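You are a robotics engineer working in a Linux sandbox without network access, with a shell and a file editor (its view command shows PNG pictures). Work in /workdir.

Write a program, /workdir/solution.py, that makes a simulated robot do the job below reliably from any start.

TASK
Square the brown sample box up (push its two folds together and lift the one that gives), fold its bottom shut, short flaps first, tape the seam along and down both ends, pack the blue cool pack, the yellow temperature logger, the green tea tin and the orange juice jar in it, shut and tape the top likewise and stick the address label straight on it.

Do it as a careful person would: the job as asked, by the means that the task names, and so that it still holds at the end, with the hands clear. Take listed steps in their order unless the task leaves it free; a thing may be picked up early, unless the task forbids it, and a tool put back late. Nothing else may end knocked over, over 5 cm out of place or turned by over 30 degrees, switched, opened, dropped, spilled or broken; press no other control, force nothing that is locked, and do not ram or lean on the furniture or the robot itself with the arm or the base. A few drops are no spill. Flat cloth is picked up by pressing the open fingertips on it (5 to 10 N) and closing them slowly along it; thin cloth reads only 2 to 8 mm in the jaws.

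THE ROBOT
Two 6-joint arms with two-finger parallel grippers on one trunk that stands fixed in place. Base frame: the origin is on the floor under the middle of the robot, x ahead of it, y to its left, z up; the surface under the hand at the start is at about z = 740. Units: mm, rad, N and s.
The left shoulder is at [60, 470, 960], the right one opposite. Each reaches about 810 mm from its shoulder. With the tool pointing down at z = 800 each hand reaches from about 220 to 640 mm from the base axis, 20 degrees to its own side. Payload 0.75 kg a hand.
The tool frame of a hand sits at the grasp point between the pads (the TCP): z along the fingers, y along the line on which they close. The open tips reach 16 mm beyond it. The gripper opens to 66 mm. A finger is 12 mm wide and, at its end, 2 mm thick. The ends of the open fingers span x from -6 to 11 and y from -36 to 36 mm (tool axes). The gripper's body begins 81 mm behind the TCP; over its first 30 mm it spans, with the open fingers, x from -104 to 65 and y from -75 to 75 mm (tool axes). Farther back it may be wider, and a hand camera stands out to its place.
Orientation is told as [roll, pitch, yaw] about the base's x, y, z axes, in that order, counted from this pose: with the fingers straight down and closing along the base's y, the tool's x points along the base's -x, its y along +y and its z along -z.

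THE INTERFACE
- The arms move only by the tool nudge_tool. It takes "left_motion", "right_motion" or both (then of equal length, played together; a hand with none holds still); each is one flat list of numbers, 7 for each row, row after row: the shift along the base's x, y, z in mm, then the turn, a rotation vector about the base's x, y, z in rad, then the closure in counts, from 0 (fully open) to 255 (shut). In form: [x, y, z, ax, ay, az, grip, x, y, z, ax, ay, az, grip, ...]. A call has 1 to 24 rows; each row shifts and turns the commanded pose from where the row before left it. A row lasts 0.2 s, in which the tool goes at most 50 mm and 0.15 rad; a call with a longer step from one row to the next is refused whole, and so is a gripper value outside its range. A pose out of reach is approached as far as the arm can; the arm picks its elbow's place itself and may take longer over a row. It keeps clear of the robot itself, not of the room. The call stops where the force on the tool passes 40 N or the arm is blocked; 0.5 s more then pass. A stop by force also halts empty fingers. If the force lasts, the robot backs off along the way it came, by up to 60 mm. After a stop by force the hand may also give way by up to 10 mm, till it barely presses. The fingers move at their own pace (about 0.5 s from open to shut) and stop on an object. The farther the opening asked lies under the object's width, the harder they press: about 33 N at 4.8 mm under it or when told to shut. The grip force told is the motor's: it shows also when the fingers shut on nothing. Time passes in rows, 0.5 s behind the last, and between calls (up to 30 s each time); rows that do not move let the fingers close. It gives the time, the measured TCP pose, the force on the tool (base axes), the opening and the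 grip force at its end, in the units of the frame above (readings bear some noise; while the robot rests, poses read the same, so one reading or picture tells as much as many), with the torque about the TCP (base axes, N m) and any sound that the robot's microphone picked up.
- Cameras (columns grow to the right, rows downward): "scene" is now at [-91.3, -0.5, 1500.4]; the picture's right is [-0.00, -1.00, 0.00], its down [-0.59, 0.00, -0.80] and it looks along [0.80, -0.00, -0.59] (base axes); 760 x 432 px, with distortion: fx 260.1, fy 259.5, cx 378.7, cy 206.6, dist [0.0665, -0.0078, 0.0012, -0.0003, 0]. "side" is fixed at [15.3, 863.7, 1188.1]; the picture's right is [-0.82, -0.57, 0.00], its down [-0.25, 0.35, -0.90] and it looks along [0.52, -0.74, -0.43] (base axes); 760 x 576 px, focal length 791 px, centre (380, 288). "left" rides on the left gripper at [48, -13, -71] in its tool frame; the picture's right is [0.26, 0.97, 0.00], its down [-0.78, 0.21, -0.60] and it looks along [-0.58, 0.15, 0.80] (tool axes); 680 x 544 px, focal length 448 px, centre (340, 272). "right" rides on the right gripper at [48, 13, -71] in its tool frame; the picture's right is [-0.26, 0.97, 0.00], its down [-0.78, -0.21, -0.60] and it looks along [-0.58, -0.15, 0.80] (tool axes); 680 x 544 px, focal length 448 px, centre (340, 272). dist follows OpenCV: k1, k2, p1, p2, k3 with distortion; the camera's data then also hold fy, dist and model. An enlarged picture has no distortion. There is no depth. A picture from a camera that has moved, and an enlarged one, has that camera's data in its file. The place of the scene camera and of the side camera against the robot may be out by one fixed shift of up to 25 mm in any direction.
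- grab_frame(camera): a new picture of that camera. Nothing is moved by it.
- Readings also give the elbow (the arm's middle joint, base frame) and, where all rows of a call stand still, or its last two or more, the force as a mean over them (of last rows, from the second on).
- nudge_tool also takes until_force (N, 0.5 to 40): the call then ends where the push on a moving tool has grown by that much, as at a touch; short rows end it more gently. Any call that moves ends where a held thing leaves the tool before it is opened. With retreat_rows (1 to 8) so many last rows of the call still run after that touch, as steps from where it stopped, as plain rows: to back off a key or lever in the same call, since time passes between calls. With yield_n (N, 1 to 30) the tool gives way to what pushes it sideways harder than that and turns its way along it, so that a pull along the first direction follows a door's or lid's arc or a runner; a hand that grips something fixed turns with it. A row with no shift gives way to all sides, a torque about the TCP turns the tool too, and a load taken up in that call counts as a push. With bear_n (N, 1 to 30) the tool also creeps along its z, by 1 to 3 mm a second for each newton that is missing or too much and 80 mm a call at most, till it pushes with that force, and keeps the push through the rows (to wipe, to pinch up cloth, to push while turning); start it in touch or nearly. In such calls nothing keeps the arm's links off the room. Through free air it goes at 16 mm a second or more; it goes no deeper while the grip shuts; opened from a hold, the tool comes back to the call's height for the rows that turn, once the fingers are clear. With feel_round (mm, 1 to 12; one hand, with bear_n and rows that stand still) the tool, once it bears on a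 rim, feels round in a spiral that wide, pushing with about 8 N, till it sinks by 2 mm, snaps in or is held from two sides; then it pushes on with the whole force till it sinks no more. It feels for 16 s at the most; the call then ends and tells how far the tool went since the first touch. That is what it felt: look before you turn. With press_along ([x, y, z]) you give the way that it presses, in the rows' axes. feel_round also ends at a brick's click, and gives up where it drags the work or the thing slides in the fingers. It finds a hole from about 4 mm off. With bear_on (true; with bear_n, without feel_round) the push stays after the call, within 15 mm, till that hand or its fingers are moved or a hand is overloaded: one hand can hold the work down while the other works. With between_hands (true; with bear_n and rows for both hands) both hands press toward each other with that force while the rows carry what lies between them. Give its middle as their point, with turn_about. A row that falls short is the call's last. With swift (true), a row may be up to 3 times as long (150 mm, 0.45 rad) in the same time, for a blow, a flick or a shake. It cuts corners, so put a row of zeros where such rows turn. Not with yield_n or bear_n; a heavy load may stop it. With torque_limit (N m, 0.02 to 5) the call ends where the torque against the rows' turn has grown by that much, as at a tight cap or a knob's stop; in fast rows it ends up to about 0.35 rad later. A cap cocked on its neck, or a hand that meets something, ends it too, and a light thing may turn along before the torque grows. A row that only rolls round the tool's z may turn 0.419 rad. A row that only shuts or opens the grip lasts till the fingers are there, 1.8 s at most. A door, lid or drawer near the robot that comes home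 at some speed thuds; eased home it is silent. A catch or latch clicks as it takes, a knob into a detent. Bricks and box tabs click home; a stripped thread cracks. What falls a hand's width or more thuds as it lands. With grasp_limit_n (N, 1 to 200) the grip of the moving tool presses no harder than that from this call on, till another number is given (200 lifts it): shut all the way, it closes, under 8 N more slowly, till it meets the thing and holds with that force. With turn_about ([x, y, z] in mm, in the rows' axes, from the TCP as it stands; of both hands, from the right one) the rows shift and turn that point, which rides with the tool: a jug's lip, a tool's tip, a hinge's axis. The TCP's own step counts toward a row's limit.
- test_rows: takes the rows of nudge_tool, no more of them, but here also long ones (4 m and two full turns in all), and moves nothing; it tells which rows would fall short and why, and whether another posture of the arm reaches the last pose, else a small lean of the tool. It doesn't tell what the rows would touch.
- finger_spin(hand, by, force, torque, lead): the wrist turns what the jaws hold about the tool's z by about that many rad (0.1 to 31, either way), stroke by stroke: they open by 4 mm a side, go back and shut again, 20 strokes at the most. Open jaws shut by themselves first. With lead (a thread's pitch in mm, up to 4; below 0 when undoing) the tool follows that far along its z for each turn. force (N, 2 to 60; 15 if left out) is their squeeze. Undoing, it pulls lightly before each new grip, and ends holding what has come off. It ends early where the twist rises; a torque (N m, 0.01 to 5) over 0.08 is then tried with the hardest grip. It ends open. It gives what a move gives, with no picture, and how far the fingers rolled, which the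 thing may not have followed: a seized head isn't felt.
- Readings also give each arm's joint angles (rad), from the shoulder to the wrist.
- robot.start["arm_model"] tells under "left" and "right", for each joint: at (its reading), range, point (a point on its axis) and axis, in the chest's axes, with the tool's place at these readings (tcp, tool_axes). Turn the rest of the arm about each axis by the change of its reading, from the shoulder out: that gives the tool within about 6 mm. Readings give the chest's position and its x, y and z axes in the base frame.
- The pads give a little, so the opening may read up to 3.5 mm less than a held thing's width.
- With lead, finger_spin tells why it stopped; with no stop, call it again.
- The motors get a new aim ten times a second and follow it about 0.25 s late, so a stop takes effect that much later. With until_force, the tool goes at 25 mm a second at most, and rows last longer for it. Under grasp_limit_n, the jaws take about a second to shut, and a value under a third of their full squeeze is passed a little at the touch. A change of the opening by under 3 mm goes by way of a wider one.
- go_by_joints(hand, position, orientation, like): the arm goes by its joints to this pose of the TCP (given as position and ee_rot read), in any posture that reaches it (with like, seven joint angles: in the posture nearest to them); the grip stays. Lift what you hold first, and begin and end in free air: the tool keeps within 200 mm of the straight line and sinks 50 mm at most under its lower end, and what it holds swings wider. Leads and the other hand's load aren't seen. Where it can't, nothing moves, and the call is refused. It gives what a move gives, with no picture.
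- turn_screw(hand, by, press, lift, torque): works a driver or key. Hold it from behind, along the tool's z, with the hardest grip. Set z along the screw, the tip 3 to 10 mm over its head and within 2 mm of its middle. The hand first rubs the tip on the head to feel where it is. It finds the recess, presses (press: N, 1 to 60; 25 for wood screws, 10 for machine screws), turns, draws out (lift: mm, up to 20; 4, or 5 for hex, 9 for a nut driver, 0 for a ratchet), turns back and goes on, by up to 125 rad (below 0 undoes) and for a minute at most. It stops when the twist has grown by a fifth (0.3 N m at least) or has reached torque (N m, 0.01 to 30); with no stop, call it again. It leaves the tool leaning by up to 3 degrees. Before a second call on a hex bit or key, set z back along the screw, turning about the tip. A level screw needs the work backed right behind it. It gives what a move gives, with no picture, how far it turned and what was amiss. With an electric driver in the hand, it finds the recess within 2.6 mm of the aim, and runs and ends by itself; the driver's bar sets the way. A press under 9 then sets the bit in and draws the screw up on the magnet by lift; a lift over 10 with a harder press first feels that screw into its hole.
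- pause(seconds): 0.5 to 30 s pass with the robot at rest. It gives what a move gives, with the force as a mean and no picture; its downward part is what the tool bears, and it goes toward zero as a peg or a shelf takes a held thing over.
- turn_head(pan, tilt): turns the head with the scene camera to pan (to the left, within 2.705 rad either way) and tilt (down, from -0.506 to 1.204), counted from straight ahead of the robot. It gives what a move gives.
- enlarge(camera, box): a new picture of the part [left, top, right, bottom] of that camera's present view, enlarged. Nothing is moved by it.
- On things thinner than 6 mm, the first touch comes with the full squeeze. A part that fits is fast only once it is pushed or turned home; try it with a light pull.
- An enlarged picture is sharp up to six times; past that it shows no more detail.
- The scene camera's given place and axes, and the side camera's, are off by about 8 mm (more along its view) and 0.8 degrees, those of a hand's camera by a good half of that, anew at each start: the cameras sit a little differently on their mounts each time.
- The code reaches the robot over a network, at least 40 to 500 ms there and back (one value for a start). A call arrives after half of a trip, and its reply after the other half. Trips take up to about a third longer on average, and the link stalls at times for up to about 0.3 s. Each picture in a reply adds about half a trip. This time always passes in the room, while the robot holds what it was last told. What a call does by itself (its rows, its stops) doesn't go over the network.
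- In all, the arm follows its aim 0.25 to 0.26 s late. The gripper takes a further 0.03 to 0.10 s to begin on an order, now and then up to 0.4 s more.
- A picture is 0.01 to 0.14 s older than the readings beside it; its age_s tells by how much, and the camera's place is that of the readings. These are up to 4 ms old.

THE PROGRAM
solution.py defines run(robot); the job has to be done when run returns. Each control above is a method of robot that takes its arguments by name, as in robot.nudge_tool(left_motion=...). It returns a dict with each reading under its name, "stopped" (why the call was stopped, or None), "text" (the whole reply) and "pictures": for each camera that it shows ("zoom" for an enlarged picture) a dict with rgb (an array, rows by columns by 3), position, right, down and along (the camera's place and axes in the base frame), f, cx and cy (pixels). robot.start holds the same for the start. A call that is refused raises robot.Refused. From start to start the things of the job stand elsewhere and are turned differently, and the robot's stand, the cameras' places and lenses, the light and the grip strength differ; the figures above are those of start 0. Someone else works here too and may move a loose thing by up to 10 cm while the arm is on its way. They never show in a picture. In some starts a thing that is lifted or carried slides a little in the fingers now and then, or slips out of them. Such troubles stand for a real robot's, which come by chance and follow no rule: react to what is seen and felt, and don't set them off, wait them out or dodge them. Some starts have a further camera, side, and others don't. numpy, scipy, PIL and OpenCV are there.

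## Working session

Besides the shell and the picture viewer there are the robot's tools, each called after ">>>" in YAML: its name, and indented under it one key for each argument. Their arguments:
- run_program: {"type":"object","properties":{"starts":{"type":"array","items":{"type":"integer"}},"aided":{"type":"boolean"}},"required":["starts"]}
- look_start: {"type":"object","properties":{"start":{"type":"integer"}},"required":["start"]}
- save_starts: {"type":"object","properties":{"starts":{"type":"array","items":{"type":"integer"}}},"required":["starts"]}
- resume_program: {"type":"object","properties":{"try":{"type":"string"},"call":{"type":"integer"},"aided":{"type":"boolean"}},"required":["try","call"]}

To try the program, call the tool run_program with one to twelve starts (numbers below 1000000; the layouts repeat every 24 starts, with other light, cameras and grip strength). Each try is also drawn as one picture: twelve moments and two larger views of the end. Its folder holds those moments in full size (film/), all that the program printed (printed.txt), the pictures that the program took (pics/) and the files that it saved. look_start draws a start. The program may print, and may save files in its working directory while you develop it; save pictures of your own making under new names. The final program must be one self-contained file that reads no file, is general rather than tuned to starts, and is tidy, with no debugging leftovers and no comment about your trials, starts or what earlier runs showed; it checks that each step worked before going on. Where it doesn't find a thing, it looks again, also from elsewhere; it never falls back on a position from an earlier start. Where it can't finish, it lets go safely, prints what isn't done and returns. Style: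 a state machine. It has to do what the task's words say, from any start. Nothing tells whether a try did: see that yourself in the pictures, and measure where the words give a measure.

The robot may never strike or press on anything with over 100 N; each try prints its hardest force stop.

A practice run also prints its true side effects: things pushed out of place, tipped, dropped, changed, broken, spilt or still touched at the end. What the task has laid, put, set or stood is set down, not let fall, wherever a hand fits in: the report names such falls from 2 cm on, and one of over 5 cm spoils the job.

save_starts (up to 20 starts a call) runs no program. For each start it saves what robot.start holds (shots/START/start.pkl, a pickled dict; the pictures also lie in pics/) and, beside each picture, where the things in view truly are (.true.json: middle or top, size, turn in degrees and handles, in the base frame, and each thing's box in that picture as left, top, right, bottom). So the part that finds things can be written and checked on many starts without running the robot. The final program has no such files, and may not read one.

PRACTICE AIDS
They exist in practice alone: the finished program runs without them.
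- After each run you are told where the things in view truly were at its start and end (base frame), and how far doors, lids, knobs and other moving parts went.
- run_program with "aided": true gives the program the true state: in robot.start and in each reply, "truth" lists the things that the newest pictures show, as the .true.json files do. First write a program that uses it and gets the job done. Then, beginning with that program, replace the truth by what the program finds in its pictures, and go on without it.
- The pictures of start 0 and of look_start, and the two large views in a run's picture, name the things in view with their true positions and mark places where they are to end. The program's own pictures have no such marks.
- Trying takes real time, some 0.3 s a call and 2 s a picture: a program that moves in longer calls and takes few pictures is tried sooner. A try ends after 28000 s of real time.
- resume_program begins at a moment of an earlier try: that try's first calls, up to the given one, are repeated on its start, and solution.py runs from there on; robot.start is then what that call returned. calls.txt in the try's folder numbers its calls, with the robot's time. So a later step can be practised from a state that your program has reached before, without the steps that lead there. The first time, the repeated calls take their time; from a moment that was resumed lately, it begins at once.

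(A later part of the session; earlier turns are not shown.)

```bash
cd /workdir && cat src/00* src/10_geometry.py src/20_arm.py
```

```text
"""Makes up the brown sample box, packs it, tapes it shut and labels it.

Lengths are in mm, angles in degrees unless they belong to joints, poses are 4 x 4 matrices.
"""
import itertools

import cv2
import numpy as np
from scipy import ndimage
from scipy.optimize import least_squares
from scipy.spatial.distance import cdist
from scipy.spatial.transform import Rotation

# ---------------------------------------------------------------- geometry

X, Y, Z = np.eye(3)
TABLE = 740.0


class Trouble(Exception):
    """A step did not work out."""


def vec(*values):
    return np.array(values, float)


def unit(v):
    return np.asarray(v, float) / np.linalg.norm(v)


def pose(position=(0, 0, 0), axes=np.eye(3)):
    T = np.eye(4)
    T[:3, :3], T[:3, 3] = axes, position
    return T


def shift(x, y, z):
    return pose((x, y, z))


def spin(rotvec):
    return cv2.Rodrigues(np.asarray(rotvec, float))[0]


def rotvec_of(axes):
    return Rotation.from_matrix(axes).as_rotvec()


def turn(axis, degrees, about=(0, 0, 0)):
    R = spin(unit(axis) * np.radians(degrees))
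    return pose(np.asarray(about) - R @ about, R)


def twist(six):
    """The pose given by a shift and a rotation vector in degrees."""
    return pose(six[:3], spin(np.radians(six[3:6])))


def inverse(T):
    return pose(-T[:3, :3].T @ T[:3, 3], T[:3, :3].T)


def place(T, points):
    return np.asarray(points, float) @ T[:3, :3].T + T[:3, 3]


def step(A, B):
    """The shift and the rotation vector (rad), in base axes, that lead from A to B."""
    return np.r_[B[:3, 3] - A[:3, 3], rotvec_of(B[:3, :3] @ A[:3, :3].T)]


def stepped(A, six):
    return pose(A[:3, 3] + six[:3], spin(six[3:]) @ A[:3, :3])


def aim(position, along, closing):
    """The tool pose with the fingers pointing `along` and the tool's y nearest to `closing`."""
    z = unit(along)
    x = unit(np.cross(closing, z))
    return pose(position, np.column_stack([x, np.cross(z, x), z]))


def on_table(x, y, yaw, height=0.0):
    return shift(x, y, TABLE + height) @ turn(Z, yaw)


def heading(v):
    return np.degrees(np.arctan2(v[1], v[0]))


def wrap(degrees, period=360.0):
    return (degrees + period / 2) % period - period / 2


def sin(degrees):
    return np.sin(np.radians(degrees))


def cos(degrees):
    return np.cos(np.radians(degrees))


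def between(A, B, count):
    """So many poses on the straight way from A to B, the last being B."""
    return [stepped(A, step(A, B) * (i + 1) / count) for i in range(count)]


class Block:
    """A cuboid about the origin of a frame."""

    def __init__(self, frame, half):
        self.frame, self.half = frame, np.asarray(half, float)

    def distance(self, points):
        beyond = np.abs(place(inverse(self.frame), points)) - self.half
        return np.linalg.norm(np.maximum(beyond, 0), axis=-1) + np.minimum(beyond.max(-1), 0)

    def corners(self):
        return place(self.frame, self.half * list(itertools.product((-1, 1), repeat=3)))


DOWN = turn(Y, 180)
HALF_TURN = turn(Z, 180)
# ---------------------------------------------------------------- the arms

SHOULDER = vec(60, -470, 960)
UPPER_ARM, UPPER_ARM_BEND, FOREARM, HAND = 305.85, 0.196, 300.0, 199.8
JOINT_LOW = vec(-2.95, -1.75, 0.42, -2.95, -1.75, -2.95)
JOINT_HIGH = vec(2.95, 1.17, 3.0, 2.95, 2.12, 2.95)
DEAD_BAND = np.radians([0.17, 1.12, 0.4, 0.18, 0.25, 0.25])
DROOP = np.radians([0.3, 0.22, 0.16, 0.4, 0.4, 2.0])            # rad per N m of the arm's own weight
SOFTNESS = np.radians([0.36, 0.5, 0.19, 0.7, 0.32, 4.2])        # rad per N m of a load
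SWEEP = vec(500, 500, 400, 200, 220, 100)                       # mm that the hand goes for one rad
OPENING = 66.0
TIP = vec(4, 0, 16)                                             # middle of the fingertips, tool axes
HAND_BALLS = np.array([(x, s * y, z, radius) for s in (1, -1) for x, y, z, radius in (
    (4, 30, 6, 10), (8, 40, -20, 18), (10, 45, -52, 24), (0, 50, -100, 30), (52, 6, -78, 15), (-82, 6, -102, 27),
    (0, 8, -135, 38), (0, 8, -195, 40))], float)
CLUTTER = Block(on_table(0, 0, 0), (2000, 2000, 78))             # all that lies about on the table
SURROUNDINGS = [CLUTTER, Block(shift(0, 0, 740), (190, 2000, 100)), Block(shift(-130, 0, 1200), (90, 90, 600)),
                Block(shift(1000, 0, 740), (240, 2000, 400))]


def about_z(a):
    return np.array([[np.cos(a), -np.sin(a), 0], [np.sin(a), np.cos(a), 0], [0, 0, 1]])


def about_y(a):
    return np.array([[np.cos(a), 0, np.sin(a)], [0, 1, 0], [-np.sin(a), 0, np.cos(a)]])


def room(track):
    """How far (rad) the joints stay from their ends along a track; below zero it is out of reach."""
    track = np.atleast_2d(track)
    wraps = np.abs(np.diff(track, axis=0)).max(initial=0) > np.pi
    return -1.0 if wraps else min((track - JOINT_LOW).min(), (JOINT_HIGH - track).min())


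def gap(balls, others):
    return (cdist(balls[:, :3], others[:, :3]) - balls[:, 3:] - others[:, 3]).min()


class Arm:
    """One arm: its kinematics, how its readings are off, and how its soft joints trail a command."""

    def __init__(self, side, start):
        self.side = side
        self.sign = 1 if side == "left" else -1
        self.mirror = np.diag([1.0, -self.sign, 1.0, 1.0])
        self.shoulder = place(self.mirror, SHOULDER)
        self.offsets = np.zeros(6)
        self.stand = np.eye(4)
        self.load, self.load_balls = (0.0, np.zeros(3)), np.zeros((0, 4))
        self.push, self.pushing, self.push_point = np.zeros(3), np.zeros(3), TIP
        self.read(start)
        self.told_mount = inverse(self.told) @ camera_pose(start["pictures"][side])
        self.mount = self.told_mount
        self.opening = min(self.width, OPENING)
        self.aim_joints = self.joints
        self.lead = np.zeros(6)
        self.bias = np.zeros(6)
        self.command = self.command_for(self.joints, self.lead)

    def read(self, reply):
        side = self.side
        axes = Rotation.from_euler("xyz", reply[side + "_ee_rot"]).as_matrix()
        self.told = pose(reply[side + "_position"], axes) @ DOWN
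        self.joints = np.delete(np.array(reply[side + "_joint angles"], float), 2)
        self.width = reply[side + "_grip_width"]
        self.force = np.array(reply[side + "_contact_force"], float)

    def set_errors(self, errors):
        """Joint offsets (6), the shoulder's shift and tilt (5), the camera's seat (6)."""
        self.offsets = np.radians(errors[:6])
        self.stand = pose(self.shoulder) @ twist(np.r_[errors[6:11], 0]) @ pose(-self.shoulder)
        self.mount = self.told_mount @ twist(errors[11:17])

    @staticmethod
    def links(q):
        """Elbow, wrist, joint axes and tool axes of a right arm."""
        waist = about_z(q[0])
        fore = waist @ about_y(q[1] + q[2])
        rolled = fore @ about_z(q[3])
        tool = rolled @ about_y(q[4]) @ about_z(q[5])
        elbow = SHOULDER + UPPER_ARM * (waist @ about_y(q[1] + UPPER_ARM_BEND))[:, 2]
        axes = np.array([Z, waist[:, 1], waist[:, 1], fore[:, 2], rolled[:, 1], tool[:, 2]])
        return elbow, elbow + FOREARM * fore[:, 2], axes, tool

    def ideal_pose(self, q):
        _, wrist, _, tool = self.links(q)
        return self.mirror @ pose(wrist + HAND * tool[:, 2], tool) @ self.mirror

    def ideal_joints(self, T, near=None):
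        """Of the wrist's two postures this takes the one nearest to `near`, else the one bent forward."""
        T = self.mirror @ T @ self.mirror
        wrist = T[:3, 3] - HAND * T[:3, 2] - SHOULDER
        bend = np.arccos(np.clip((wrist @ wrist - UPPER_ARM ** 2 - FOREARM ** 2) / (2 * UPPER_ARM * FOREARM), -1, 1))
        waist = np.arctan2(wrist[1], wrist[0])
        lean = (np.arctan2(np.hypot(*wrist[:2]), wrist[2])
                - np.arctan2(FOREARM * np.sin(bend), UPPER_ARM + FOREARM * np.cos(bend)))
        W = (about_z(waist) @ about_y(lean + bend)).T @ T[:3, :3]
        postures = [vec(waist, lean - UPPER_ARM_BEND, bend + UPPER_ARM_BEND, np.arctan2(s * W[1, 2], s * W[0, 2]),
                        s * np.arccos(np.clip(W[2, 2], -1, 1)), np.arctan2(s * W[2, 1], -s * W[2, 0])) for s in (1, -1)]
        return postures[near is not None and int(np.cos(postures[0][3] - near[3]) < 0)]

    def pose_at(self, q):
        return self.stand @ self.ideal_pose(q + self.offsets)

    def joints_for(self, T, near=None):
        return self.ideal_joints(inverse(self.stand) @ T, near) - self.offsets

    def track(self, poses, near):
        """The joints along a path that sets out from the posture `near`."""
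        return list(itertools.accumulate(poses, lambda q, T: self.joints_for(T, q), initial=near))[1:]

    def postures(self, T):
        q = self.joints_for(T)
        return q, self.joints_for(T, q + np.pi)

    def ease(self, path):
        """How well the arm can follow a path (below zero: not at all), and the posture to begin it in."""
        poses = path[:1] + [T for A, B in zip(path, path[1:]) for T in between(A, B, 4)]
        rated = []
        for q in self.postures(path[0]):
            track = np.array(self.track(poses, q))
            score = min(room(track), np.abs(track[:, 4]).min() / 1.5, 0.3)
            rated.append((score * (1 - 0.04 * np.abs(q - self.aim_joints).sum()) if score > 0 else score, q))
        return max(rated, key=lambda pair: pair[0])

    def balls(self, q):
        """Balls (x, y, z, radius) that cover the hand, its load and the forearm."""
        elbow, wrist, _, _ = self.links(q)
        hand = np.vstack([HAND_BALLS, self.load_balls])
        return np.column_stack([np.vstack([place(self.pose_at(q), hand[:, :3]), place(self.mirror, np.linspace(wrist, elbow, 6))]),
                                np.r_[hand[:, 3], [32] * 6]])

    def corrected(self, told, joints):
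        return self.pose_at(joints) @ inverse(self.ideal_pose(joints)) @ told

    @property
    def now(self):
        return self.corrected(self.told, self.joints)

    @property
    def goal(self):
        return self.pose_at(self.aim_joints)

    def sag(self, q):
        """How far the joints give under the arm's weight, its load and what it pushes with."""
        elbow, wrist, axes, tool = self.links(q)
        pivots = np.array([SHOULDER, SHOULDER, elbow, wrist, wrist, wrist])
        hand = pose(wrist + HAND * tool[:, 2], tool) @ self.mirror

        def torque(force, at, joints=6):
            return (np.cross(at - pivots, force) * axes).sum(1) * (np.arange(6) < joints) / 1000

        own = (torque(-7.8 * Z, 0.35 * SHOULDER + 0.65 * elbow, 2) + torque(-6.9 * Z, (elbow + wrist) / 2, 3)
               + torque(-6.4 * Z, wrist + tool @ vec(-12, 0, 70)))
        weight, centre = self.load
        return DROOP * own + SOFTNESS * (torque(-weight * Z, place(hand, centre))
                                         + torque(-place(self.mirror, self.pushing), place(hand, self.push_point)))

    def command_for(self, q, lead):
        """The command that brings the joints to q in spite of their friction and their load."""
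        T = self.ideal_pose(q)
        T = stepped(T, step(self.ideal_pose(q + self.sag(q) - lead), T))
        return pose(T[:3, 3] + self.bias[:3], T[:3, :3] @ spin(self.bias[3:]))

    def learn_bias(self, gain):
        """Takes up what the arm, at rest in free air, is off its aim; gives that in mm and degrees."""
        miss = step(self.told, self.ideal_pose(self.aim_joints))
        self.bias += gain * np.r_[miss[:3], self.told[:3, :3].T @ miss[3:]]
        return np.linalg.norm(miss[:3]), np.degrees(np.linalg.norm(miss[3:]))

    def row_to(self, q):
        self.lead = np.clip(self.lead + 6 * (q - self.aim_joints), -DEAD_BAND, DEAD_BAND)
        self.aim_joints = q
        self.pushing = self.pushing + (self.push - self.pushing) / max(1.0, np.linalg.norm(self.push - self.pushing) / 4)
        row = step(self.command, self.command_for(q, self.lead))
        row /= max(1.0, np.linalg.norm(row[:3]) / 49.5, np.linalg.norm(row[3:]) / 0.149)
        self.command = stepped(self.command, row)
        return [*map(float, row), float(np.clip(255 * (1 - self.opening / OPENING), 0, 255))]

    def restart(self):
        """After a stop the command lies where the arm stands."""
        self.aim_joints, self.lead = self.joints, np.zeros(6)
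        self.push = self.pushing = np.zeros(3)
        self.command = self.command_for(self.joints, self.lead)


class Rig:
    """The robot: moves the arms along true poses and takes pictures with true camera poses."""

    def __init__(self, robot):
        self.robot = robot
        self.left, self.right = Arm("left", robot.start), Arm("right", robot.start)
        self.arms = (self.left, self.right)
        self.head = robot.start["pictures"]["scene"]
        self.head_error = np.eye(4)
        self.obstacles = []

    def call(self, name, **arguments):
        try:
            reply = getattr(self.robot, name)(**arguments)
        except self.robot.Refused as refusal:
            raise Trouble("the robot refused: %s" % refusal) from None
        if "left_position" in reply:
            for arm in self.arms:
                arm.read(reply)
        return reply

    def play(self, tracks, free, **options):
        """Plays a list of joint angles for each arm, one to a row."""
        count = max(map(len, tracks.values()))
        size = -(-count // -(-count // 24))
        for first in range(0, count, size):
            rows = {arm.side + "_motion": [number for i in range(first, min(first + size, count))
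                                           for number in arm.row_to(track[min(i, len(track) - 1)])]
                    for arm, track in tracks.items()}
            reply = self.call("nudge_tool", **rows, **options)
            if reply["stopped"] or "out of reach" in reply["text"]:
                for arm in tracks:
                    arm.restart()
                raise Trouble("the arm was stopped: %s" % (reply["stopped"] or "out of reach"))
            if free:
                for arm in tracks:
                    arm.learn_bias(0.6)
        for arm in tracks:
            arm.aim_joints = arm.joints_for(arm.goal, arm.joints)

    def move(self, paths, speed=120.0, rate=35.0, free=False, rest=1, **options):
        """Moves in straight lines through poses; `paths` maps each arm to a pose or a list of poses.

        With `free` nothing is touched on the way, so that what an arm is off can be corrected.
        """
        paths = {arm: [arm.goal] + (path if isinstance(path, list) else [path]) for arm, path in paths.items()}
        legs = max(map(len, paths.values())) - 1
        paths = {arm: path + path[-1:] * (legs + 1 - len(path)) for arm, path in paths.items()}
        steps = {arm: [step(a, b) for a, b in zip(path, path[1:])] for arm, path in paths.items()}
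        seconds = [max(max(np.linalg.norm(s[i][:3]) / speed, np.degrees(np.linalg.norm(s[i][3:])) / rate, 1e-3)
                       for s in steps.values()) for i in range(legs)]
        seconds = [np.ceil(s / 0.2) * 0.2 if s > 0.15 else s for s in seconds]
        ends = np.r_[0, np.cumsum(seconds)]
        marks = np.interp(np.linspace(0, ends[-1], int(np.ceil(ends[-1] / 0.2 - 1e-6)) + 1)[1:], ends, range(legs + 1))
        tracks = {}
        for arm, path in paths.items():
            poses = [stepped(path[i], steps[arm][i] * (mark - i))
                     for mark, i in zip(marks, np.minimum(marks.astype(int), legs - 1))]
            tracks[arm] = arm.track(poses + poses[-1:] * rest, arm.aim_joints)
            if room([arm.aim_joints] + tracks[arm]) < min(0.0, room(arm.aim_joints)):
                raise Trouble("the %s arm does not reach" % arm.side)
        self.play(tracks, free, **options)

    def route(self, arm, goal, others):
        """Postures, one to a row, that lead to the posture `goal` clear of the scene and of the balls `others`."""
        def clearance(q):
            balls = arm.balls(q)
            return min(gap(balls, others), *((block.distance(balls[:, :3]) - balls[:, 3]).min()
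                                             for block in SURROUNDINGS + self.obstacles))

        def fine(corners):
            return np.vstack([np.linspace(a, b, 2 + int(np.abs((b - a) * SWEEP).max() / 20)) for a, b in zip(corners, corners[1:])])

        def worst(postures):
            gone = np.r_[0, np.cumsum(np.abs(np.diff(postures, axis=0) * SWEEP).max(1))]
            wanted = np.minimum(20, np.minimum(ends[0] + 0.1 * gone, ends[1] + 0.1 * (gone[-1] - gone)) - 4)
            return min(clearance(q) - least for q, least in zip(postures, wanted))

        start, dice = arm.aim_joints, np.random.default_rng(0)
        ends = clearance(start), clearance(goal)
        detours = [[]]
        for size in np.linspace(0.15, 1, 30):
            away = np.r_[dice.uniform((-0.7, -0.9, -0.5), (0.2, -0.2, 0.5)), dice.uniform(-0.4, 0.4, 3)] * size
            detours += [[(start + goal) / 2 + away], [start + away, goal + away]]
        for vias in detours:
            postures = fine([start, *(np.clip(q, JOINT_LOW, JOINT_HIGH) for q in vias), goal])
            if worst(postures) >= 0:
                poses = [arm.ideal_pose(q) for q in postures]
                rows = np.cumsum([0] + [max(np.linalg.norm(s[:3]) / 42, np.linalg.norm(s[3:]) / 0.135, np.abs(d).max() / 0.2, 1e-3)
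                                        for s, d in zip(map(step, poses, poses[1:]), np.diff(postures, axis=0))])
                marks = np.linspace(0, rows[-1], int(np.ceil(rows[-1])) + 1)[1:]
                return [*np.column_stack([np.interp(marks, rows, joint) for joint in postures.T]), goal]
        raise Trouble("the %s arm finds no free way" % arm.side)

    def swing(self, goals):
        """Goes by the joints through free air. A goal is a pose, or a path: the arm gets ready to follow it."""
        tracks = {}
        for arm, goal in goals.items():
            score, q = arm.ease(goal) if isinstance(goal, list) else (room(arm.joints_for(goal)), arm.joints_for(goal))
            if score < 0:
                raise Trouble("the %s arm does not reach" % arm.side)
            other = self.left if arm is self.right else self.right
            track = self.route(arm, q, other.balls(tracks[other][-1] if tracks else other.aim_joints))
            flips = q[4] * arm.aim_joints[4] < 0
            if tracks and (flips or gap(np.vstack([*map(arm.balls, track)]), np.vstack([*map(other.balls, tracks[other])])) < 30):
                self.play(tracks, True)
                tracks = {}
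            tracks[arm] = self.straighten_through(arm, track) if flips else track
        self.play(tracks, True)

    def straighten_through(self, arm, track):
        """Follows a track past the place where the wrist is straight, which rows cannot pass; gives the rest."""
        bends = np.array(track)[:, 4] * np.sign(track[-1][4])
        before, after = np.argmax(bends > -0.2), np.argmax(bends >= min(0.2, bends[-1]))
        if before:
            self.play({arm: track[:before]}, False)
        arm.aim_joints, arm.lead, arm.bias = track[after], np.zeros(6), np.zeros(6)
        arm.command = arm.command_for(arm.aim_joints, arm.lead)
        reply = self.call("go_by_joints", hand=arm.side, position=arm.command[:3, 3].tolist(),
                          orientation=Rotation.from_matrix((arm.command @ DOWN)[:3, :3]).as_euler("xyz").tolist(),
                          like=np.insert(arm.aim_joints, 2, 0.0).tolist())
        if reply["stopped"] or np.abs(arm.joints - arm.aim_joints).max() > 0.8:
            arm.restart()
            raise Trouble("the %s wrist did not turn over" % arm.side)
        return track[after:]

    def settle(self, *arms, within=1.5):
        """Corrects arms that stand in free air till they are at their goals."""
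        for _ in range(4):
            misses = {arm: step(arm.now, arm.goal) for arm in arms}
            off = [arm for arm, miss in misses.items()
                   if np.linalg.norm(miss[:3]) > within or np.linalg.norm(miss[3:]) > within / 150]
            if not off:
                return
            self.play({arm: [arm.aim_joints] * 2 for arm in off}, True)

    def jaws(self, openings, rows=4, **options):
        for arm, opening in openings.items():
            arm.opening = opening
        self.play({arm: [arm.aim_joints] * rows for arm in openings}, False, **options)

    def press(self, forces):
        """Makes arms push with these forces (N) where they stand, till told otherwise."""
        for arm, force in forces.items():
            arm.push = np.asarray(force, float)
        rows = 2 + int(max(np.linalg.norm(arm.push - arm.pushing) for arm in forces) / 4)
        self.play({arm: [arm.aim_joints] * rows for arm in forces}, False)

    def hand_view(self, arm):
        picture = self.call("grab_frame", camera=arm.side)["pictures"][arm.side]
        view = View(picture)
        view.joints, view.told = arm.joints, view.pose @ inverse(arm.told_mount)
        view.pose = arm.corrected(view.told, view.joints) @ arm.mount
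        return view

    def face_table(self):
        self.call("turn_head", pan=0.0, tilt=0.9)
        self.head = self.call("grab_frame", camera="scene")["pictures"]["scene"]

    def head_view(self, points):
        """An enlarged picture from the head that shows all these points."""
        whole = View(self.head)
        pixels = whole.project(points)
        size = vec(*whole.rgb.shape[1::-1])
        half = size / 2 * min(1.0, (np.ptp(pixels, axis=0) / size).max() * 1.06)
        middle = np.clip((pixels.min(0) + pixels.max(0)) / 2, half, size - half)
        box = [int(round(v)) for v in (*(middle - half), *(middle + half))]
        view = View(self.call("enlarge", camera="scene", box=box)["pictures"]["zoom"])
        view.told = view.pose
        view.pose = self.head_error @ view.told
        return viewcat: 'src/00*': No such file or directory
```

```bash
cd /workdir && cat src/30_vision.py src/40_calibrate.py
```

```text
# ---------------------------------------------------------------- pictures

def camera_pose(picture):
    axes = np.column_stack([picture["right"], picture["down"], picture["along"]])
    return pose(picture["position"], Rotation.from_matrix(axes).as_matrix())


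class View:
    """A picture, free of distortion, with the pose of its camera."""

    def __init__(self, picture):
        self.pose = camera_pose(picture)
        self.focal = vec(picture["f"], picture.get("fy", picture["f"]))
        self.centre = vec(picture["cx"], picture["cy"]) - 0.5
        self.rgb = np.ascontiguousarray(picture["rgb"], np.uint8)
        if picture.get("dist") is not None:
            lens = np.array([[self.focal[0], 0, self.centre[0]], [0, self.focal[1], self.centre[1]], [0, 0, 1]])
            self.rgb = cv2.undistort(self.rgb, lens, np.array(picture["dist"], float))
        self.joints = self.told = None

    @property
    def eye(self):
        return self.pose[:3, 3]

    def pixels(self, seen):
        """Pixels of points given in the camera's axes."""
        return seen[..., :2] / np.maximum(seen[..., 2:], 1.0) * self.focal + self.centre

    def project(self, points):
        return self.pixels(place(inverse(self.pose), points))

    def rays(self, pixels):
        flat = (np.asarray(pixels, float) - self.centre) / self.focal
        return np.concatenate([flat, np.ones_like(flat[..., :1])], -1) @ self.pose[:3, :3].T

    def at_height(self, pixels, z):
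        rays = self.rays(pixels)
        return self.eye + rays * (z - self.eye[2]) / rays[..., 2:]

    def plan(self, frame, half_x, half_y, cell, image=None):
        """The x-y plane of `frame` redrawn to scale: rows run along its x, columns along its y."""
        xs, ys = np.meshgrid(np.arange(-half_x, half_x + cell / 2, cell), np.arange(-half_y, half_y + cell / 2, cell),
                             indexing="ij")
        pixels = self.project(place(frame, np.dstack([xs, ys, 0 * xs]))).astype(np.float32)
        return cv2.remap(self.rgb if image is None else image, pixels[..., 0], pixels[..., 1], cv2.INTER_LINEAR)


def sample(image, pixels, outside=0.0):
    return ndimage.map_coordinates(image, [pixels[..., 1], pixels[..., 0]], order=1, cval=outside, output=float)


def hsv(rgb):
    """Hue in degrees from -60 to 300, saturation and value from 0 to 1."""
    hue, saturation, value = cv2.split(cv2.cvtColor(rgb.astype(np.float32) / 255, cv2.COLOR_RGB2HSV))
    return (hue + 60) % 360 - 60, saturation, value


def warmth(rgb):
    """High on card, low on the table and on the fingers."""
    smooth = cv2.GaussianBlur(rgb.astype(np.float32), (0, 0), 0.8)
    return smooth[..., 0] - 0.6 * smooth[..., 2]


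def card_mask(rgb):
    hue, saturation, value = hsv(cv2.GaussianBlur(rgb, (0, 0), 0.8))
    return (hue > 14) & (hue < 46) & (saturation > 0.28) & (saturation < 0.72) & (value > 0.3)


class Edges:
    """Points along straight edges; each edge is (start, end, direction toward its darker side)."""

    def __init__(self, edges, spacing):
        points, along, outward, index = [], [], [], []
        for i, (start, end, dark) in enumerate(edges):
            count = max(2, int(np.linalg.norm(np.subtract(end, start)) / spacing))
            points.append(np.linspace(start, end, count))
            along += [unit(np.subtract(end, start))] * count
            outward += [dark] * count
            index += [i] * count
        self.points, self.along = np.vstack(points), np.array(along)
        self.outward, self.index = np.array(outward, float), np.array(index)

    def search(self, view, seen_from, image, reach, hidden=None, contrast=14.0):
        """Looks across the edges, placed in the camera's axes by `seen_from`, for the steepest fall of `image`."""
        pixels = view.pixels(place(seen_from, self.points))
        tangent = view.pixels(place(seen_from, self.points + self.along)) - pixels
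        normal = tangent[:, ::-1] * (1, -1) / (np.linalg.norm(tangent, axis=1, keepdims=True) + 1e-9)
        outward = view.pixels(place(seen_from, self.points + self.outward)) - pixels
        normal *= np.sign((outward * normal).sum(1, keepdims=True))
        offsets = np.arange(-reach - 1, reach + 1.01, 0.5)
        lines = pixels[:, None] + normal[:, None] * offsets[:, None]
        values = sample(image, lines, np.nan)
        if hidden is not None:
            values[sample(hidden, lines) > 0] = np.nan
        fall = np.nan_to_num(values[:, :-4] - values[:, 4:])
        peak = fall.max(1, keepdims=True)
        near = np.abs(np.arange(fall.shape[1]) - fall.argmax(1)[:, None]) < 4
        weight = np.maximum(fall - 0.6 * peak, 0) * near + 1e-9
        found = pixels + normal * ((weight * offsets[2:-2]).sum(1) / weight.sum(1))[:, None]
        good = peak[:, 0] > contrast
        return Match(view, self.points[good], found[good], normal[good])


class Match:
    """Model points, and the edges that were found for them in a picture."""

    def __init__(self, view, points, found, normal):
        self.view, self.points, self.found, self.normal = view, points, found, normal

    def misses(self, seen_from):
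        return ((self.view.pixels(place(seen_from, self.points)) - self.found) * self.normal).sum(1)


def robust_fit(misses, start, spread, scale, prior=None, rounds=4):
    """Least squares that discounts misses beyond `scale` and holds the values within `spread` of `prior`."""
    values, spread = np.array(start, float), np.asarray(spread, float)
    prior = np.zeros(len(values)) if prior is None else prior
    for _ in range(rounds):
        miss = misses(values)
        slopes = np.column_stack([(misses(values + d) - miss) * 1e3 for d in np.diag(spread * 1e-3)])
        change = np.zeros(len(values))
        for _ in range(4):
            weight = 1 / (scale ** 2 + (miss + slopes @ change) ** 2)
            change = -np.linalg.solve(slopes.T @ (slopes * weight[:, None]) + np.eye(len(values)) * 9,
                                      slopes.T @ (miss * weight) + (values - prior) / spread * 9)
        values += change * spread
    return values
# ---------------------------------------------------------------- calibration on the flat box

LENGTH, WIDTH, HEIGHT, FLAP, CARD = 240.0, 170.0, 101.0, 86.8, 3.2
HALF_FLAT = (LENGTH + WIDTH) / 2
HALF_TUBE = HEIGHT / 2 + FLAP


def flat_box_edges(slots):
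    """The outline of the flat box; its frame lies on the table under its middle, y along it."""
    edges = [((-48, HALF_FLAT, 7.5), (48, HALF_FLAT, 7.5), Y), ((-48, -HALF_FLAT, 13.5), (48, -HALF_FLAT, 13.5), -Y)]
    slot = HALF_FLAT - WIDTH
    for s in (1, -1):
        edges += [((s * HALF_TUBE, slot - 5, 13.5), (s * HALF_TUBE, 5 - HALF_FLAT, 13.5), s * X),
                  ((s * HALF_TUBE, slot + 5, 3.2), (s * HALF_TUBE, HALF_FLAT - 6, 3.2), s * X),
                  ((s * 54, 3 - HALF_FLAT, 13.5), (s * 135, 3 - HALF_FLAT, 13.5), -Y),
                  ((s * 54, HALF_FLAT - 3, 7.5), (s * 131, HALF_FLAT - 3, 7.5), Y)]
        if slots:
            edges += [((s * 54, slot + 3 * k, 13.5), (s * 131, slot + 3 * k, 13.5), -k * Y) for k in (1, -1)]
    return Edges(edges, 4.0)


def fingertip_edges(width):
    edges = []
    for s in (1, -1):
        y = s * (width / 2 - 0.1)
        edges += [((0.5, y, 16), (7.5, y, 16), Z), ((9.6, y, 14), (20.1, y, -14), -s * Y)]
    return Edges(edges, 0.7)


def finger_mask(arm, view, margin):
    """Where the fingers are in a picture of their own hand's camera."""
    mask = np.zeros(view.rgb.shape[:2], np.uint8)
    for s in (1, -1):
        corners = [(x, s * (arm.width / 2 + y), z) for xs, ys, z in (((-1.5, 9), (0, 2), 16), ((-12, 32), (0, 22), -45))
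                   for x in xs for y in ys]
        outline = cv2.convexHull(np.int32(view.pixels(place(inverse(arm.mount), corners))))
        cv2.fillConvexPoly(mask, outline, 1)
    return cv2.dilate(mask, np.ones((2 * margin + 1,) * 2, np.uint8))


def table_view(rig):
    return rig.head_view([(x, y, TABLE) for x in (230, 800) for y in (-680, 680)])


def spot_flat_box(view):
    """The flat box as the best-filled rectangle of card; gives its frame, or None."""
    cell, middle = 4.0, vec(450, 0)
    card = card_mask(view.plan(on_table(*middle, 0, 11), 440, 700, cell)).astype(np.float32)
    xs, ys = np.meshgrid(*[np.arange(-68, 69) * cell] * 2, indexing="ij")
    best = (0.0, None)
    for yaw in range(-60, 61, 3):
        beyond = np.maximum(np.abs(xs * cos(yaw) + ys * sin(yaw)) - HALF_TUBE,
                            np.abs(ys * cos(yaw) - xs * sin(yaw)) - HALF_FLAT)
        shape = (beyond < 0) - 2.0 * ((beyond >= 0) & (beyond < 16))
        score = cv2.filter2D(card, -1, shape / (beyond < 0).sum(), borderType=cv2.BORDER_CONSTANT)
        if score.max() > best[0]:
            at = middle + vec(*np.unravel_index(score.argmax(), score.shape)) * cell - (440, 700)
            best = (score.max(), on_table(*at, yaw))
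    return best[1] if best[0] > 0.65 else None


def match_flat_box(view, seen_from, reaches, hidden=None):
    """Fits the flat box in one picture; gives the edges found, or None if they do not agree."""
    image, centre, change = warmth(view.rgb), pose(seen_from[:3, 3]), np.zeros(6)

    def moved(values):
        return centre @ twist(values) @ inverse(centre) @ seen_from

    for reach in reaches:
        match = flat_box_edges(reach < 12).search(view, moved(change), image, reach, hidden)
        change = robust_fit(lambda v: match.misses(moved(v)), change, [40] * 3 + [5] * 3, max(reach / 5, 0.5), rounds=2)
    close = np.abs(match.misses(moved(change))) < 1.0
    return match if close.sum() > 130 and close.mean() > 0.6 else None


def calibration_poses(arm, flat, count):
    """Hand poses, as unlike one another as may be, from which its camera sees the flat box."""
    candidates = []
    for roll, pitch, yaw, distance in itertools.product((-10, 15, 35, 55), (-25, 0, 30), range(-120, 101, 40), (310, 400)):
        T = turn(X, -arm.sign * roll) @ turn(Y, pitch) @ turn(Z, -arm.sign * yaw) @ DOWN
        camera = T @ arm.mount
        T[:3, 3] = flat[:3, 3] - distance * camera[:3, 2] - camera[:3, 3]
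        wrist, q = place(T, -HAND * Z), arm.joints_for(T)
        if (camera[2, 2] < -0.62 and T[2, 3] > 890 and 280 < T[0, 3] < 560 and 270 < wrist[0] < 560
                and room(q) > 0.12 and q[4] > 0.45):
            candidates.append((q, T))
    if len(candidates) < count:
        raise Trouble("the box lies too far from the %s arm" % arm.side)
    joints = np.array([q for q, _ in candidates]) * (2, 1.5, 1, 1.5, 1.5, 0.7)
    chosen = [int(np.abs(joints - np.median(joints, axis=0)).sum(1).argmin())]
    while len(chosen) < count:
        chosen.append(int(np.linalg.norm(joints[:, None] - joints[chosen], axis=2).min(1).argmax()))
    return [candidates[i][1] for i in sorted(chosen, key=lambda i: joints[i, 5])]


def rest_pose(arm):
    return shift(300, arm.sign * 490, 1070) @ DOWN


def calibrate(rig, flat):
    """Finds how the arms' readings and the cameras are off; gives the flat box's true frame."""
    corners = place(flat, [(x, y, 0) for x in (-190, 190) for y in (-260, 260)])
    head = rig.head_view(corners)
    shots = []
    for arm, other in ((rig.right, rig.left), (rig.left, rig.right)):
        for T in calibration_poses(arm, flat, 9):
            rig.swing({arm: T})
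            shots.append((arm, rig.hand_view(arm)))
        rig.swing({arm: rest_pose(arm)})
    after = rig.head_view(corners)
    if (card_mask(head.rgb) & ~card_mask(after.rgb)).sum() > 0.025 * card_mask(head.rgb).sum():
        raise Trouble("the box was moved while I measured it")
    return adjust(rig, flat, head, shots)


def adjust(rig, flat, head, shots):
    """One fit of the box's place, the head camera and both arms to all the pictures."""
    arm_spread = [1, 0.6, 0.6, 2.5, 2.5, 4] + [5, 5, 3, 0.4, 0.4] + [7, 7, 7, 0.5, 0.5, 0.5]
    spread = [40, 40, 5] + [8, 8, 12, 0.8, 0.8, 0.8] + arm_spread * 2
    values = np.zeros(len(spread))

    def seen_from(v):
        box = flat @ shift(v[0], v[1], 0) @ turn(Z, v[2])
        rig.head_error = head.told @ twist(v[3:9]) @ inverse(head.told)
        rig.left.set_errors(v[9:26])
        rig.right.set_errors(v[26:43])
        cameras = [rig.head_error @ head.told] + [arm.corrected(view.told, view.joints) @ arm.mount for arm, view in shots]
        return [inverse(camera) @ box for camera in cameras] + [inverse(arm.mount) for arm in rig.arms]

    def misses(v):
        return np.concatenate([match.misses(T) for match, T in zip(matches, seen_from(v)) if match])

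    for reaches, margin, tip_reach in (((60, 40, 20, 10, 5, 3), 0, 0), ((20, 10, 5, 3), 25, 30), ((4, 2), 12, 6)):
        guesses = seen_from(values)
        matches = [match_flat_box(head, guesses[0], [r for r in reaches if r < 30])]
        matches += [match_flat_box(view, T, reaches, finger_mask(arm, view, margin) if margin else dark_parts(shots, arm))
                    for (arm, view), T in zip(shots, guesses[1:])]
        found = [sum(bool(match) and owner is arm for match, (owner, _) in zip(matches[1:], shots)) for arm in rig.arms]
        if not matches[0] or min(found) < 4:
            raise Trouble("I cannot make out the flat box's outline")
        for arm in rig.arms:
            views = [view for owner, view in shots if owner is arm]
            typical = np.mean([warmth(view.rgb) for view in views], axis=0)
            matches.append(tip_reach and fingertip_edges(arm.width).search(views[0], inverse(arm.mount), typical, tip_reach))
        for scale in (20, 5, 1) if reaches[0] > 10 else (1,):
            values = robust_fit(misses, values, spread, scale, rounds=2)
    if np.median(np.abs(misses(values))) > 1.5:
        raise Trouble("the pictures of the flat box do not agree")
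    return flat @ shift(values[0], values[1], 0) @ turn(Z, values[2])


def dark_parts(shots, arm):
    """What never shows card in a hand's pictures: its own fingers."""
    card = np.any([card_mask(view.rgb) for owner, view in shots if owner is arm], axis=0)
    return ndimage.binary_dilation(~card, iterations=5).astype(np.uint8)
```

```bash
cd /workdir && for f in b dry.py lv dev/tail.py dev/cal.py dev/off.py dev/lay.py; do echo "=== $f"; cat $f; done
```

```text
=== b
#!/bin/bash
# b [experiment.py] : build solution.py (final form without argument) and dev/lib.py
cd /workdir
python3 - "$@" <<'P'
import sys,glob
src='\n\n\n'.join(open(f).read().strip('\n') for f in sorted(glob.glob('src/*.py')))+'\n'
open('dev/lib.py','w').write(src+open('dev/off.py').read())
if len(sys.argv)>1: src+=open('dev/tail.py').read()+''.join(open(f).read() for f in sys.argv[1:])
compile(src,'solution.py','exec'); open('solution.py','w').write(src)
P
=== dry.py
#!/usr/bin/env python3
"""dry.py START [checkpoint-tag]: runs solution.py (dev build) on a purely kinematic stand-in, to catch slips and reach problems."""
import sys,os,pickle,glob,json,runpy,numpy as np
from scipy.spatial.transform import Rotation
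os.makedirs('/tmp/dry',exist_ok=True); os.chdir('/tmp/dry')
G={'__name__':'sol'}; exec(compile(open('/workdir/solution.py').read(),'/workdir/solution.py','exec'),G)
st=int(sys.argv[1]); tag=sys.argv[2] if len(sys.argv)>2 else None
class Fake:
    class Refused(Exception): pass
    def __init__(s):
        s.start=pickle.load(open(f'/workdir/shots/{st%24}/start.pkl','rb')); s.r=dict(s.start); s.A={h:G['Arm'](h,s.start) for h in('left','right')}; s.c={h:a.command for h,a in s.A.items()}
        s.truth=[t for f in glob.glob(f'/workdir/shots/{st%24}/pics/*.true.json') for t in json.load(open(f))['things']]; s.start['truth']=s.truth
    def rep(s,p={}): return dict(s.r,pictures=p,text='time',stopped=None,truth=s.truth)
    def nudge_tool(s,**k):
        for h,a in s.A.items():
            if h+'_motion' not in k: continue
            rows=np.reshape(k[h+'_motion'],(-1,7)); assert len(rows)<=24; n=len(rows); q0=a.ideal_joints(s.c[h],a.joints)
            for w in rows:
                assert np.linalg.norm(w[:3])<=50 and np.linalg.norm(w[3:6])<=.15
                s.c[h]=G['stepped'](s.c[h],w[:6]); q=a.ideal_joints(s.c[h],q0)
                if abs(q-q0).max()>.45: print('JUMP',h,q0,q)
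                q0=q; q=q+a.sag(q); a.joints=np.clip(a.joints,q-G['DEAD_BAND'],q+G['DEAD_BAND'])
            T=a.ideal_pose(a.joints); s.r[h+'_position']=list(T[:3,3]); s.r[h+'_ee_rot']=list(Rotation.from_matrix((T@G['DOWN'])[:3,:3]).as_euler('xyz')); s.r[h+'_joint angles']=list(np.insert(a.joints,2,0)); s.r[h+'_grip_width']=66*(1-w[6]/255)
        s.r['time_s']+=n*.2+.8; return s.rep()
    def go_by_joints(s,hand,position,orientation,like):
        s.c[hand]=G['pose'](position,Rotation.from_euler('xyz',orientation).as_matrix())@G['DOWN']; s.A[hand].joints=np.delete(like,2); return s.nudge_tool(**{hand+'_motion':[0]*6+[255*(1-s.r[hand+'_grip_width']/66)]})
    def grab_frame(s,camera): return s.rep({camera:s.start['pictures'][camera]})
    def enlarge(s,camera,box): return s.rep({'zoom':s.start['pictures'][camera]})
    def __getattr__(s,n): return lambda **k:s.rep()
r=Fake(); G['keep']=lambda*a:0; G['mark']=lambda rig,tag,/,**k:print('mark',tag,rig.n,round(rig.t)); G['tr']=lambda*a:0
if os.environ.get('Q','1')=='1': G['show']=lambda*a:0
rig=G['restore'](r); S=G['STATE']
T=G['TRUTH']; flat=G['on_table'](*T['left wall']['centre'][:2],T['inside']['yaw']+90)@G['shift'](0,-120,0)
G['calibrate']=lambda *a:flat; G['spot_flat_box']=lambda *a:flat
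if tag:
    if ':' in tag: d=[d for d in G['snaps'](glob.glob('/workdir/runs/%s_*/snaps.pkl'%tag.split(':')[0])[0]) if d['n']<=int(tag.split(':')[1])][-1]; print('snapshot at call',d['n'])
    else: d=[d for f in sorted(glob.glob('/workdir/cache/*_*_*.pkl'),key=os.path.getmtime) for d in [pickle.load(open(f,'rb'))] if d['tag']==tag][-1]; d['state']['tag']=tag
    G['apply_snap'](rig,d); tag=S.get('tag')
    for a,x in zip(rig.arms,d['arms']): a.__dict__.update(x); a.bias[:]=0; a.restart(); r.c[a.side]=a.command; r.A[a.side].joints=a.joints
    r.nudge_tool(left_motion=[0]*7,right_motion=[0]*7)
G['DRY']=True
_room=G['room']; BAD=[]
def room(t):
    r=_room(t); t=np.atleast_2d(t)
    if r<0: BAD.append((round(r,2),t[0],t[len(t)//2],t[-1]))
    return r
G['room']=room
import traceback
def hook(t,e,tb): print('DRY FAIL',repr(e),[(f.name,f.lineno) for f in traceback.extract_tb(tb)[1:]],BAD[-1:] if 'reach' in str(e) else '')
sys.excepthook=hook
G['main'](rig,S,tag); print('dry ok',rig.n,'calls',round(rig.t),'s')
=== lv
#!/bin/bash
# lv [pattern] [cols] [width] [run] : montage of the last run's views + its last film frame
cd /workdir; r=${4:-$(ls runs | tail -1)}
python3 mont.py v/m.png ${2:-3} ${3:-520} $(ls runs/$r/views/${1:-*}.png) runs/$r/film/$(ls runs/$r/film | tail -1)
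=== dev/tail.py
# ---- development only
import pickle, os, time, traceback
np.set_printoptions(precision=1, suppress=True, linewidth=200)
LOG=[]; TRUTH={}; DRY=False
_call=Rig.call
def _logged(self,name,**k):
    r=_call(self,name,**k); self.n=getattr(self,'n',0)+1; self.t=r.get('time_s',getattr(self,'t',0))
    if r['pictures']: TRUTH.clear()
    TRUTH.update({t['name'].replace('brown sample box ',''):t for t in r.get('truth',[])})
    LOG.append((self.n,name,k,{a:b for a,b in r.items() if a!='pictures'},{c:{a:b for a,b in p.items() if a!='rgb'} for c,p in r['pictures'].items()}))
    extra=[l for l in r['text'].split('\n') if not l.startswith(('left_','right_','time','chest','head','right joints','left joints','taken')) and 'cx and cy' not in l]
    if extra: print('  !',self.n,str(extra[-1:] if r['stopped'] else extra)[:260])
    return r
Rig.call=_logged
def keep(view,tag):
    os.makedirs('views',exist_ok=True); d=dict(view.__dict__); cv2.imwrite(f'views/{tag}.png',d.pop('rgb')[...,::-1]); d['truth']=dict(TRUTH); pickle.dump(d,open(f'views/{tag}.pkl','wb'))
_hv,_hd=Rig.hand_view,Rig.head_view
def _armstate(s): return {a.side:dict(now=a.now,joints=a.joints,width=a.width,mount=a.mount) for a in s.arms}
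def _a(s,arm,*a,**k): v=_hv(s,arm,*a,**k); v.arms=_armstate(s); keep(v,f'{s.n:04d}_{arm.side}'); return v
def _b(s,*a,**k): v=_hd(s,*a,**k); v.arms=_armstate(s); keep(v,f'{s.n:04d}_head'); return v
Rig.hand_view,Rig.head_view=_a,_b
def side(rig,at,r=230,tag='side'):
    w=View(rig.sidepic); px=w.project([np.add(at,d) for d in np.r_[np.eye(3),-np.eye(3)]*r]); c=px.mean(0); h=np.ptp(px,axis=0).max()/2*vec(1.15,.87); h=np.minimum(h,(380,288)); c=np.clip(c,h,vec(760,576)-h)
    v=View(rig.call('enlarge',camera='side',box=[int(x) for x in (*(c-h),*(c+h))])['pictures']['zoom']); keep(v,f'{rig.n:04d}_{tag}'); return v
def look(rig,at,r=230): return rig.head_view([np.add(at,d) for d in np.r_[np.eye(3),-np.eye(3)]*r])
def tr(tag=''):
    s=' '.join(f"{''.join(w[0] for w in n.split())}={t['now']:.0f}" for n,t in sorted(TRUTH.items()) if 'now' in t)
    for n in ('brown sample box','red tape gun'):
        if n in TRUTH: t=TRUTH[n]; s+=f" | {n[-3:]} {[int(x) for x in t['centre']]} yaw {t['yaw']:.0f} tilt {t['tilt']}"
    print('  truth',tag,s)
def show(rig,arm,tag=''):
    e=step(arm.goal,arm.now); print(rig.n,tag,arm.side[0],arm.now[:3,3],'err',e[:3],np.degrees(e[3:]),'F',arm.force,'w',arm.width)
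import copy, glob
SNAPS=[]; STATE={}
_play=Rig.play
def _snap(rig):
    SNAPS.append(dict(n=rig.n,key=(rig.t,rig.left.told[0,3],rig.right.told[0,3]),rig={k:copy.copy(v) if k=='obstacles' else v for k,v in rig.__dict__.items() if k not in('robot','left','right','arms')},
        arms=copy.deepcopy([a.__dict__ for a in rig.arms]),state=copy.deepcopy({k:v for k,v in STATE.items() if k not in('rig','left','right')})))
def _p(rig,*a,**k):
    try: return _play(rig,*a,**k)
    finally: _snap(rig)
Rig.play=_p
def mark(rig,tag,/,**state):
    STATE.update(state); STATE['tag']=tag; rig.call('pause',seconds=0.5); _snap(rig); print('MARK',tag,'call',rig.n,'t',rig.t)
class _P(pickle.Pickler):
    def persistent_id(s,o): return o.__name__ if isinstance(o,type) and globals().get(o.__name__) is o and o.__module__==__name__ else None
class _U(pickle.Unpickler):
    def persistent_load(s,n): return globals()[n]
def snaps(f): return _U(open(f,'rb')).load()
def apply_snap(rig,d):
    rig.__dict__.update(d['rig'])
    for a,x in zip(rig.arms,d['arms']): a.__dict__.update(x)
    STATE.update(d['state'])
def restore(robot):
    s=robot.start
    if s['time_s']==0:
        rig=Rig(robot); rig.n=0; rig.t=0; rig.sidepic=s['pictures'].get('side'); TRUTH.update({t['name'].replace('brown sample box ',''):t for t in s.get('truth',[])}); return rig
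    rig=Rig(type('R',(),dict(start=pickle.load(open('/workdir/shots/3/start.pkl','rb'))))); rig.robot=robot
    off=lambda k:np.abs(np.array(k,float)-[s['time_s'],s['left_position'][0],s['right_position'][0]])@[10,1,1]
    for f in glob.glob('/workdir/cache/*_*_*.pkl'):
        if off(os.path.basename(f)[:-4].split('_'))<4: d=pickle.load(open(f,'rb')); d['state']['tag']=d['tag']; apply_snap(rig,d); return rig
    for f in sorted(glob.glob('/workdir/runs/*/snaps.pkl'),reverse=True):
        d=min(snaps(f) or [dict(key=(0,0,0))],key=lambda d:off(d['key']))
        if off(d['key'])<4: apply_snap(rig,d); return rig
    raise RuntimeError('no snapshot')
def run(robot):
    rig=restore(robot); t=time.time()
    try: main(rig,STATE,STATE.get('tag'))
    except Exception as e: print('EXC',repr(e)[:110],[(f.name,f.lineno) for f in traceback.extract_tb(e.__traceback__)[1:]])
    finally:
        pickle.dump(LOG,open('log.pkl','wb')); _P(open('snaps.pkl','wb')).dump(SNAPS); print('real %.0f cpu %.0f'%(time.time()-t,time.process_time()))
=== dev/cal.py
def do_cal(rig):
    rig.swing({a:rest_pose(a) for a in rig.arms}); rig.face_table()
    flat=spot_flat_box(table_view(rig))
    flat=calibrate(rig,flat); t=TRUTH['left wall']
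    print('box err',place(flat,(0,120,0))[:2]-t['centre'][:2],round(heading(flat[:,0])-90-TRUTH['inside']['yaw'],1))
    table_view(rig)
    S=dict(flat=flat,truth=dict(TRUTH)); mark(rig,'cal',**S); return S
def tips(F,at,along,closing): return F@aim(at,along,closing)@pose(-TIP)
def true_flat(S):
    f=lambda T:on_table(*T['brown sample box']['centre'][:2],T['brown sample box']['yaw']+90)@shift(0,-85,0)
    return S['flat']@inverse(f(S['truth']))@f(TRUTH)
def zoom(rig,arm,at,r):
    v=View.__new__(View); v.pose=arm.now@arm.mount; v.focal=vec(448,448); v.centre=vec(340,272)
    c=v.project(at); h=448*r/np.linalg.norm(at-v.eye)*vec(1.25,1); c=np.clip(c,h,vec(680,544)-h)
    w=View(rig.call('enlarge',camera=arm.side,box=[int(x) for x in (*(c-h),*(c+h))])['pictures']['zoom']); keep(w,f'{rig.n:04d}_z{arm.side}'); return w
def gauge(S):
    T=S['truth']; return S['flat']@inverse(on_table(*T['left wall']['centre'][:2],T['inside']['yaw']+90)@shift(0,-120,0))
def true_box(S):
    """upright box frame from the truth of the walls"""
    W={n:np.array(TRUTH[n]['centre']) for n in('brown sample box','back wall','left wall','right wall') if n in TRUTH}
    if len(W)==4 or 'left wall' in W and 'right wall' in W: c=(W['left wall']+W['right wall'])/2; yaw=wrap(heading(W['left wall']-W['right wall'])-90,180)
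    else: c=(W['brown sample box']+W['back wall'])/2; yaw=wrap(heading(W['brown sample box']-W['back wall']),180)
    return gauge(S)@pose(c)@turn(Z,yaw)
def both(rig,path,**k): rig.move({a:[p[a] for p in path] for a in path[0]},**k)
def rep(rig,t): look(rig,vec(400,20,880),230); tr(t)
def sd(rig,at=(400,20,890),r=210): side(rig,vec(*at),r)
ROLLER=vec(108,-62.6,0)
def gun_at(s,z,e,y=0):
    u=vec(-cos(e),0,-sin(e)); return pose((s,y,z),np.column_stack([u,np.cross(Y,u),Y]))@pose(-ROLLER)
def true_gun(S,guess):
    """gun frame from the truth (centre, handle, tilt), near the guess"""
    if DRY: return guess
    t=TRUTH['red tape gun']; g=gauge(S); P=place(g,[t['centre'],t['handles'][0]])
    def f(v):
        G=guess@twist(v); return np.r_[(place(G,[(-33.8,-10,-1),(-127.6,-26.6,-1)])-P).ravel(),np.degrees(np.arccos(min(1,G[2,2])))-t['tilt'],v[3:]*(.3,.03,.03)]
    return guess@twist(least_squares(f,np.full(6,.01)).x)
def six(T): return np.r_[T[:3,3],np.degrees(rotvec_of(T[:3,:3]))]
=== dev/off.py
# ---- offline helpers
import pickle,glob,os,sys,json
from PIL import Image
np.set_printoptions(precision=1, suppress=True, linewidth=200)
def loadview(f):
    f=f[:-4]; v=View.__new__(View); v.__dict__.update(pickle.load(open(f+'.pkl','rb'))); v.rgb=np.array(Image.open(f+'.png').convert('RGB')); v.file=f; return v
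def views(run,pat='*'): return [loadview(f) for f in sorted(glob.glob(f'/workdir/runs/{run}/views/{pat}.png'))]
class FakeRobot:
    def __init__(s,i=3): s.start=pickle.load(open(f'/workdir/shots/{i}/start.pkl','rb'))
def grid(ims,cols,w=None,fn='/workdir/v/m.png'):
    w=w or ims[0].shape[1]; ims=[cv2.resize(i if i.ndim==3 else np.dstack([i]*3),(w,int(i.shape[0]*w/i.shape[1])),interpolation=cv2.INTER_AREA) for i in ims]; rows=[]
    for a in range(0,len(ims),cols):
        r=ims[a:a+cols]; h=max(i.shape[0] for i in r); r=np.hstack([np.pad(i,((0,h-i.shape[0]),(0,0),(0,0))) for i in r]); rows.append(np.pad(r,((0,0),(0,w*cols-r.shape[1]),(0,0))))
    Image.fromarray(np.vstack(rows).astype(np.uint8)).save(fn)
=== dev/lay.py
import sys; sys.path.insert(0,'dev')
from lib import *
def things(i):
    T={}
    for f in glob.glob(f'/workdir/shots/{i}/pics/*.true.json'):
        for t in json.load(open(f))['things']: T[t['name'].replace('brown sample box ','')]=t
    return T
def flat_of(T): return on_table(*T['left wall']['centre'][:2],T['inside']['yaw']+90)@shift(0,-120,0)
if __name__=='__main__':
    ims=[]
    for i in range(24):
        s=FakeRobot(i).start; v=View(s['pictures']['scene'])
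        im=v.plan(on_table(520,0,0,5),380,720,3.6)[::-1,::-1].copy()
        P=lambda p:(int((720-p[1])/3.6),int((900-p[0])/3.6))
        cv2.drawMarker(im,P((400,0)),(255,255,255),0,8); cv2.putText(im,str(i),(3,14),0,.5,(255,255,0))
        ims.append(im)
    grid(ims,4)
```

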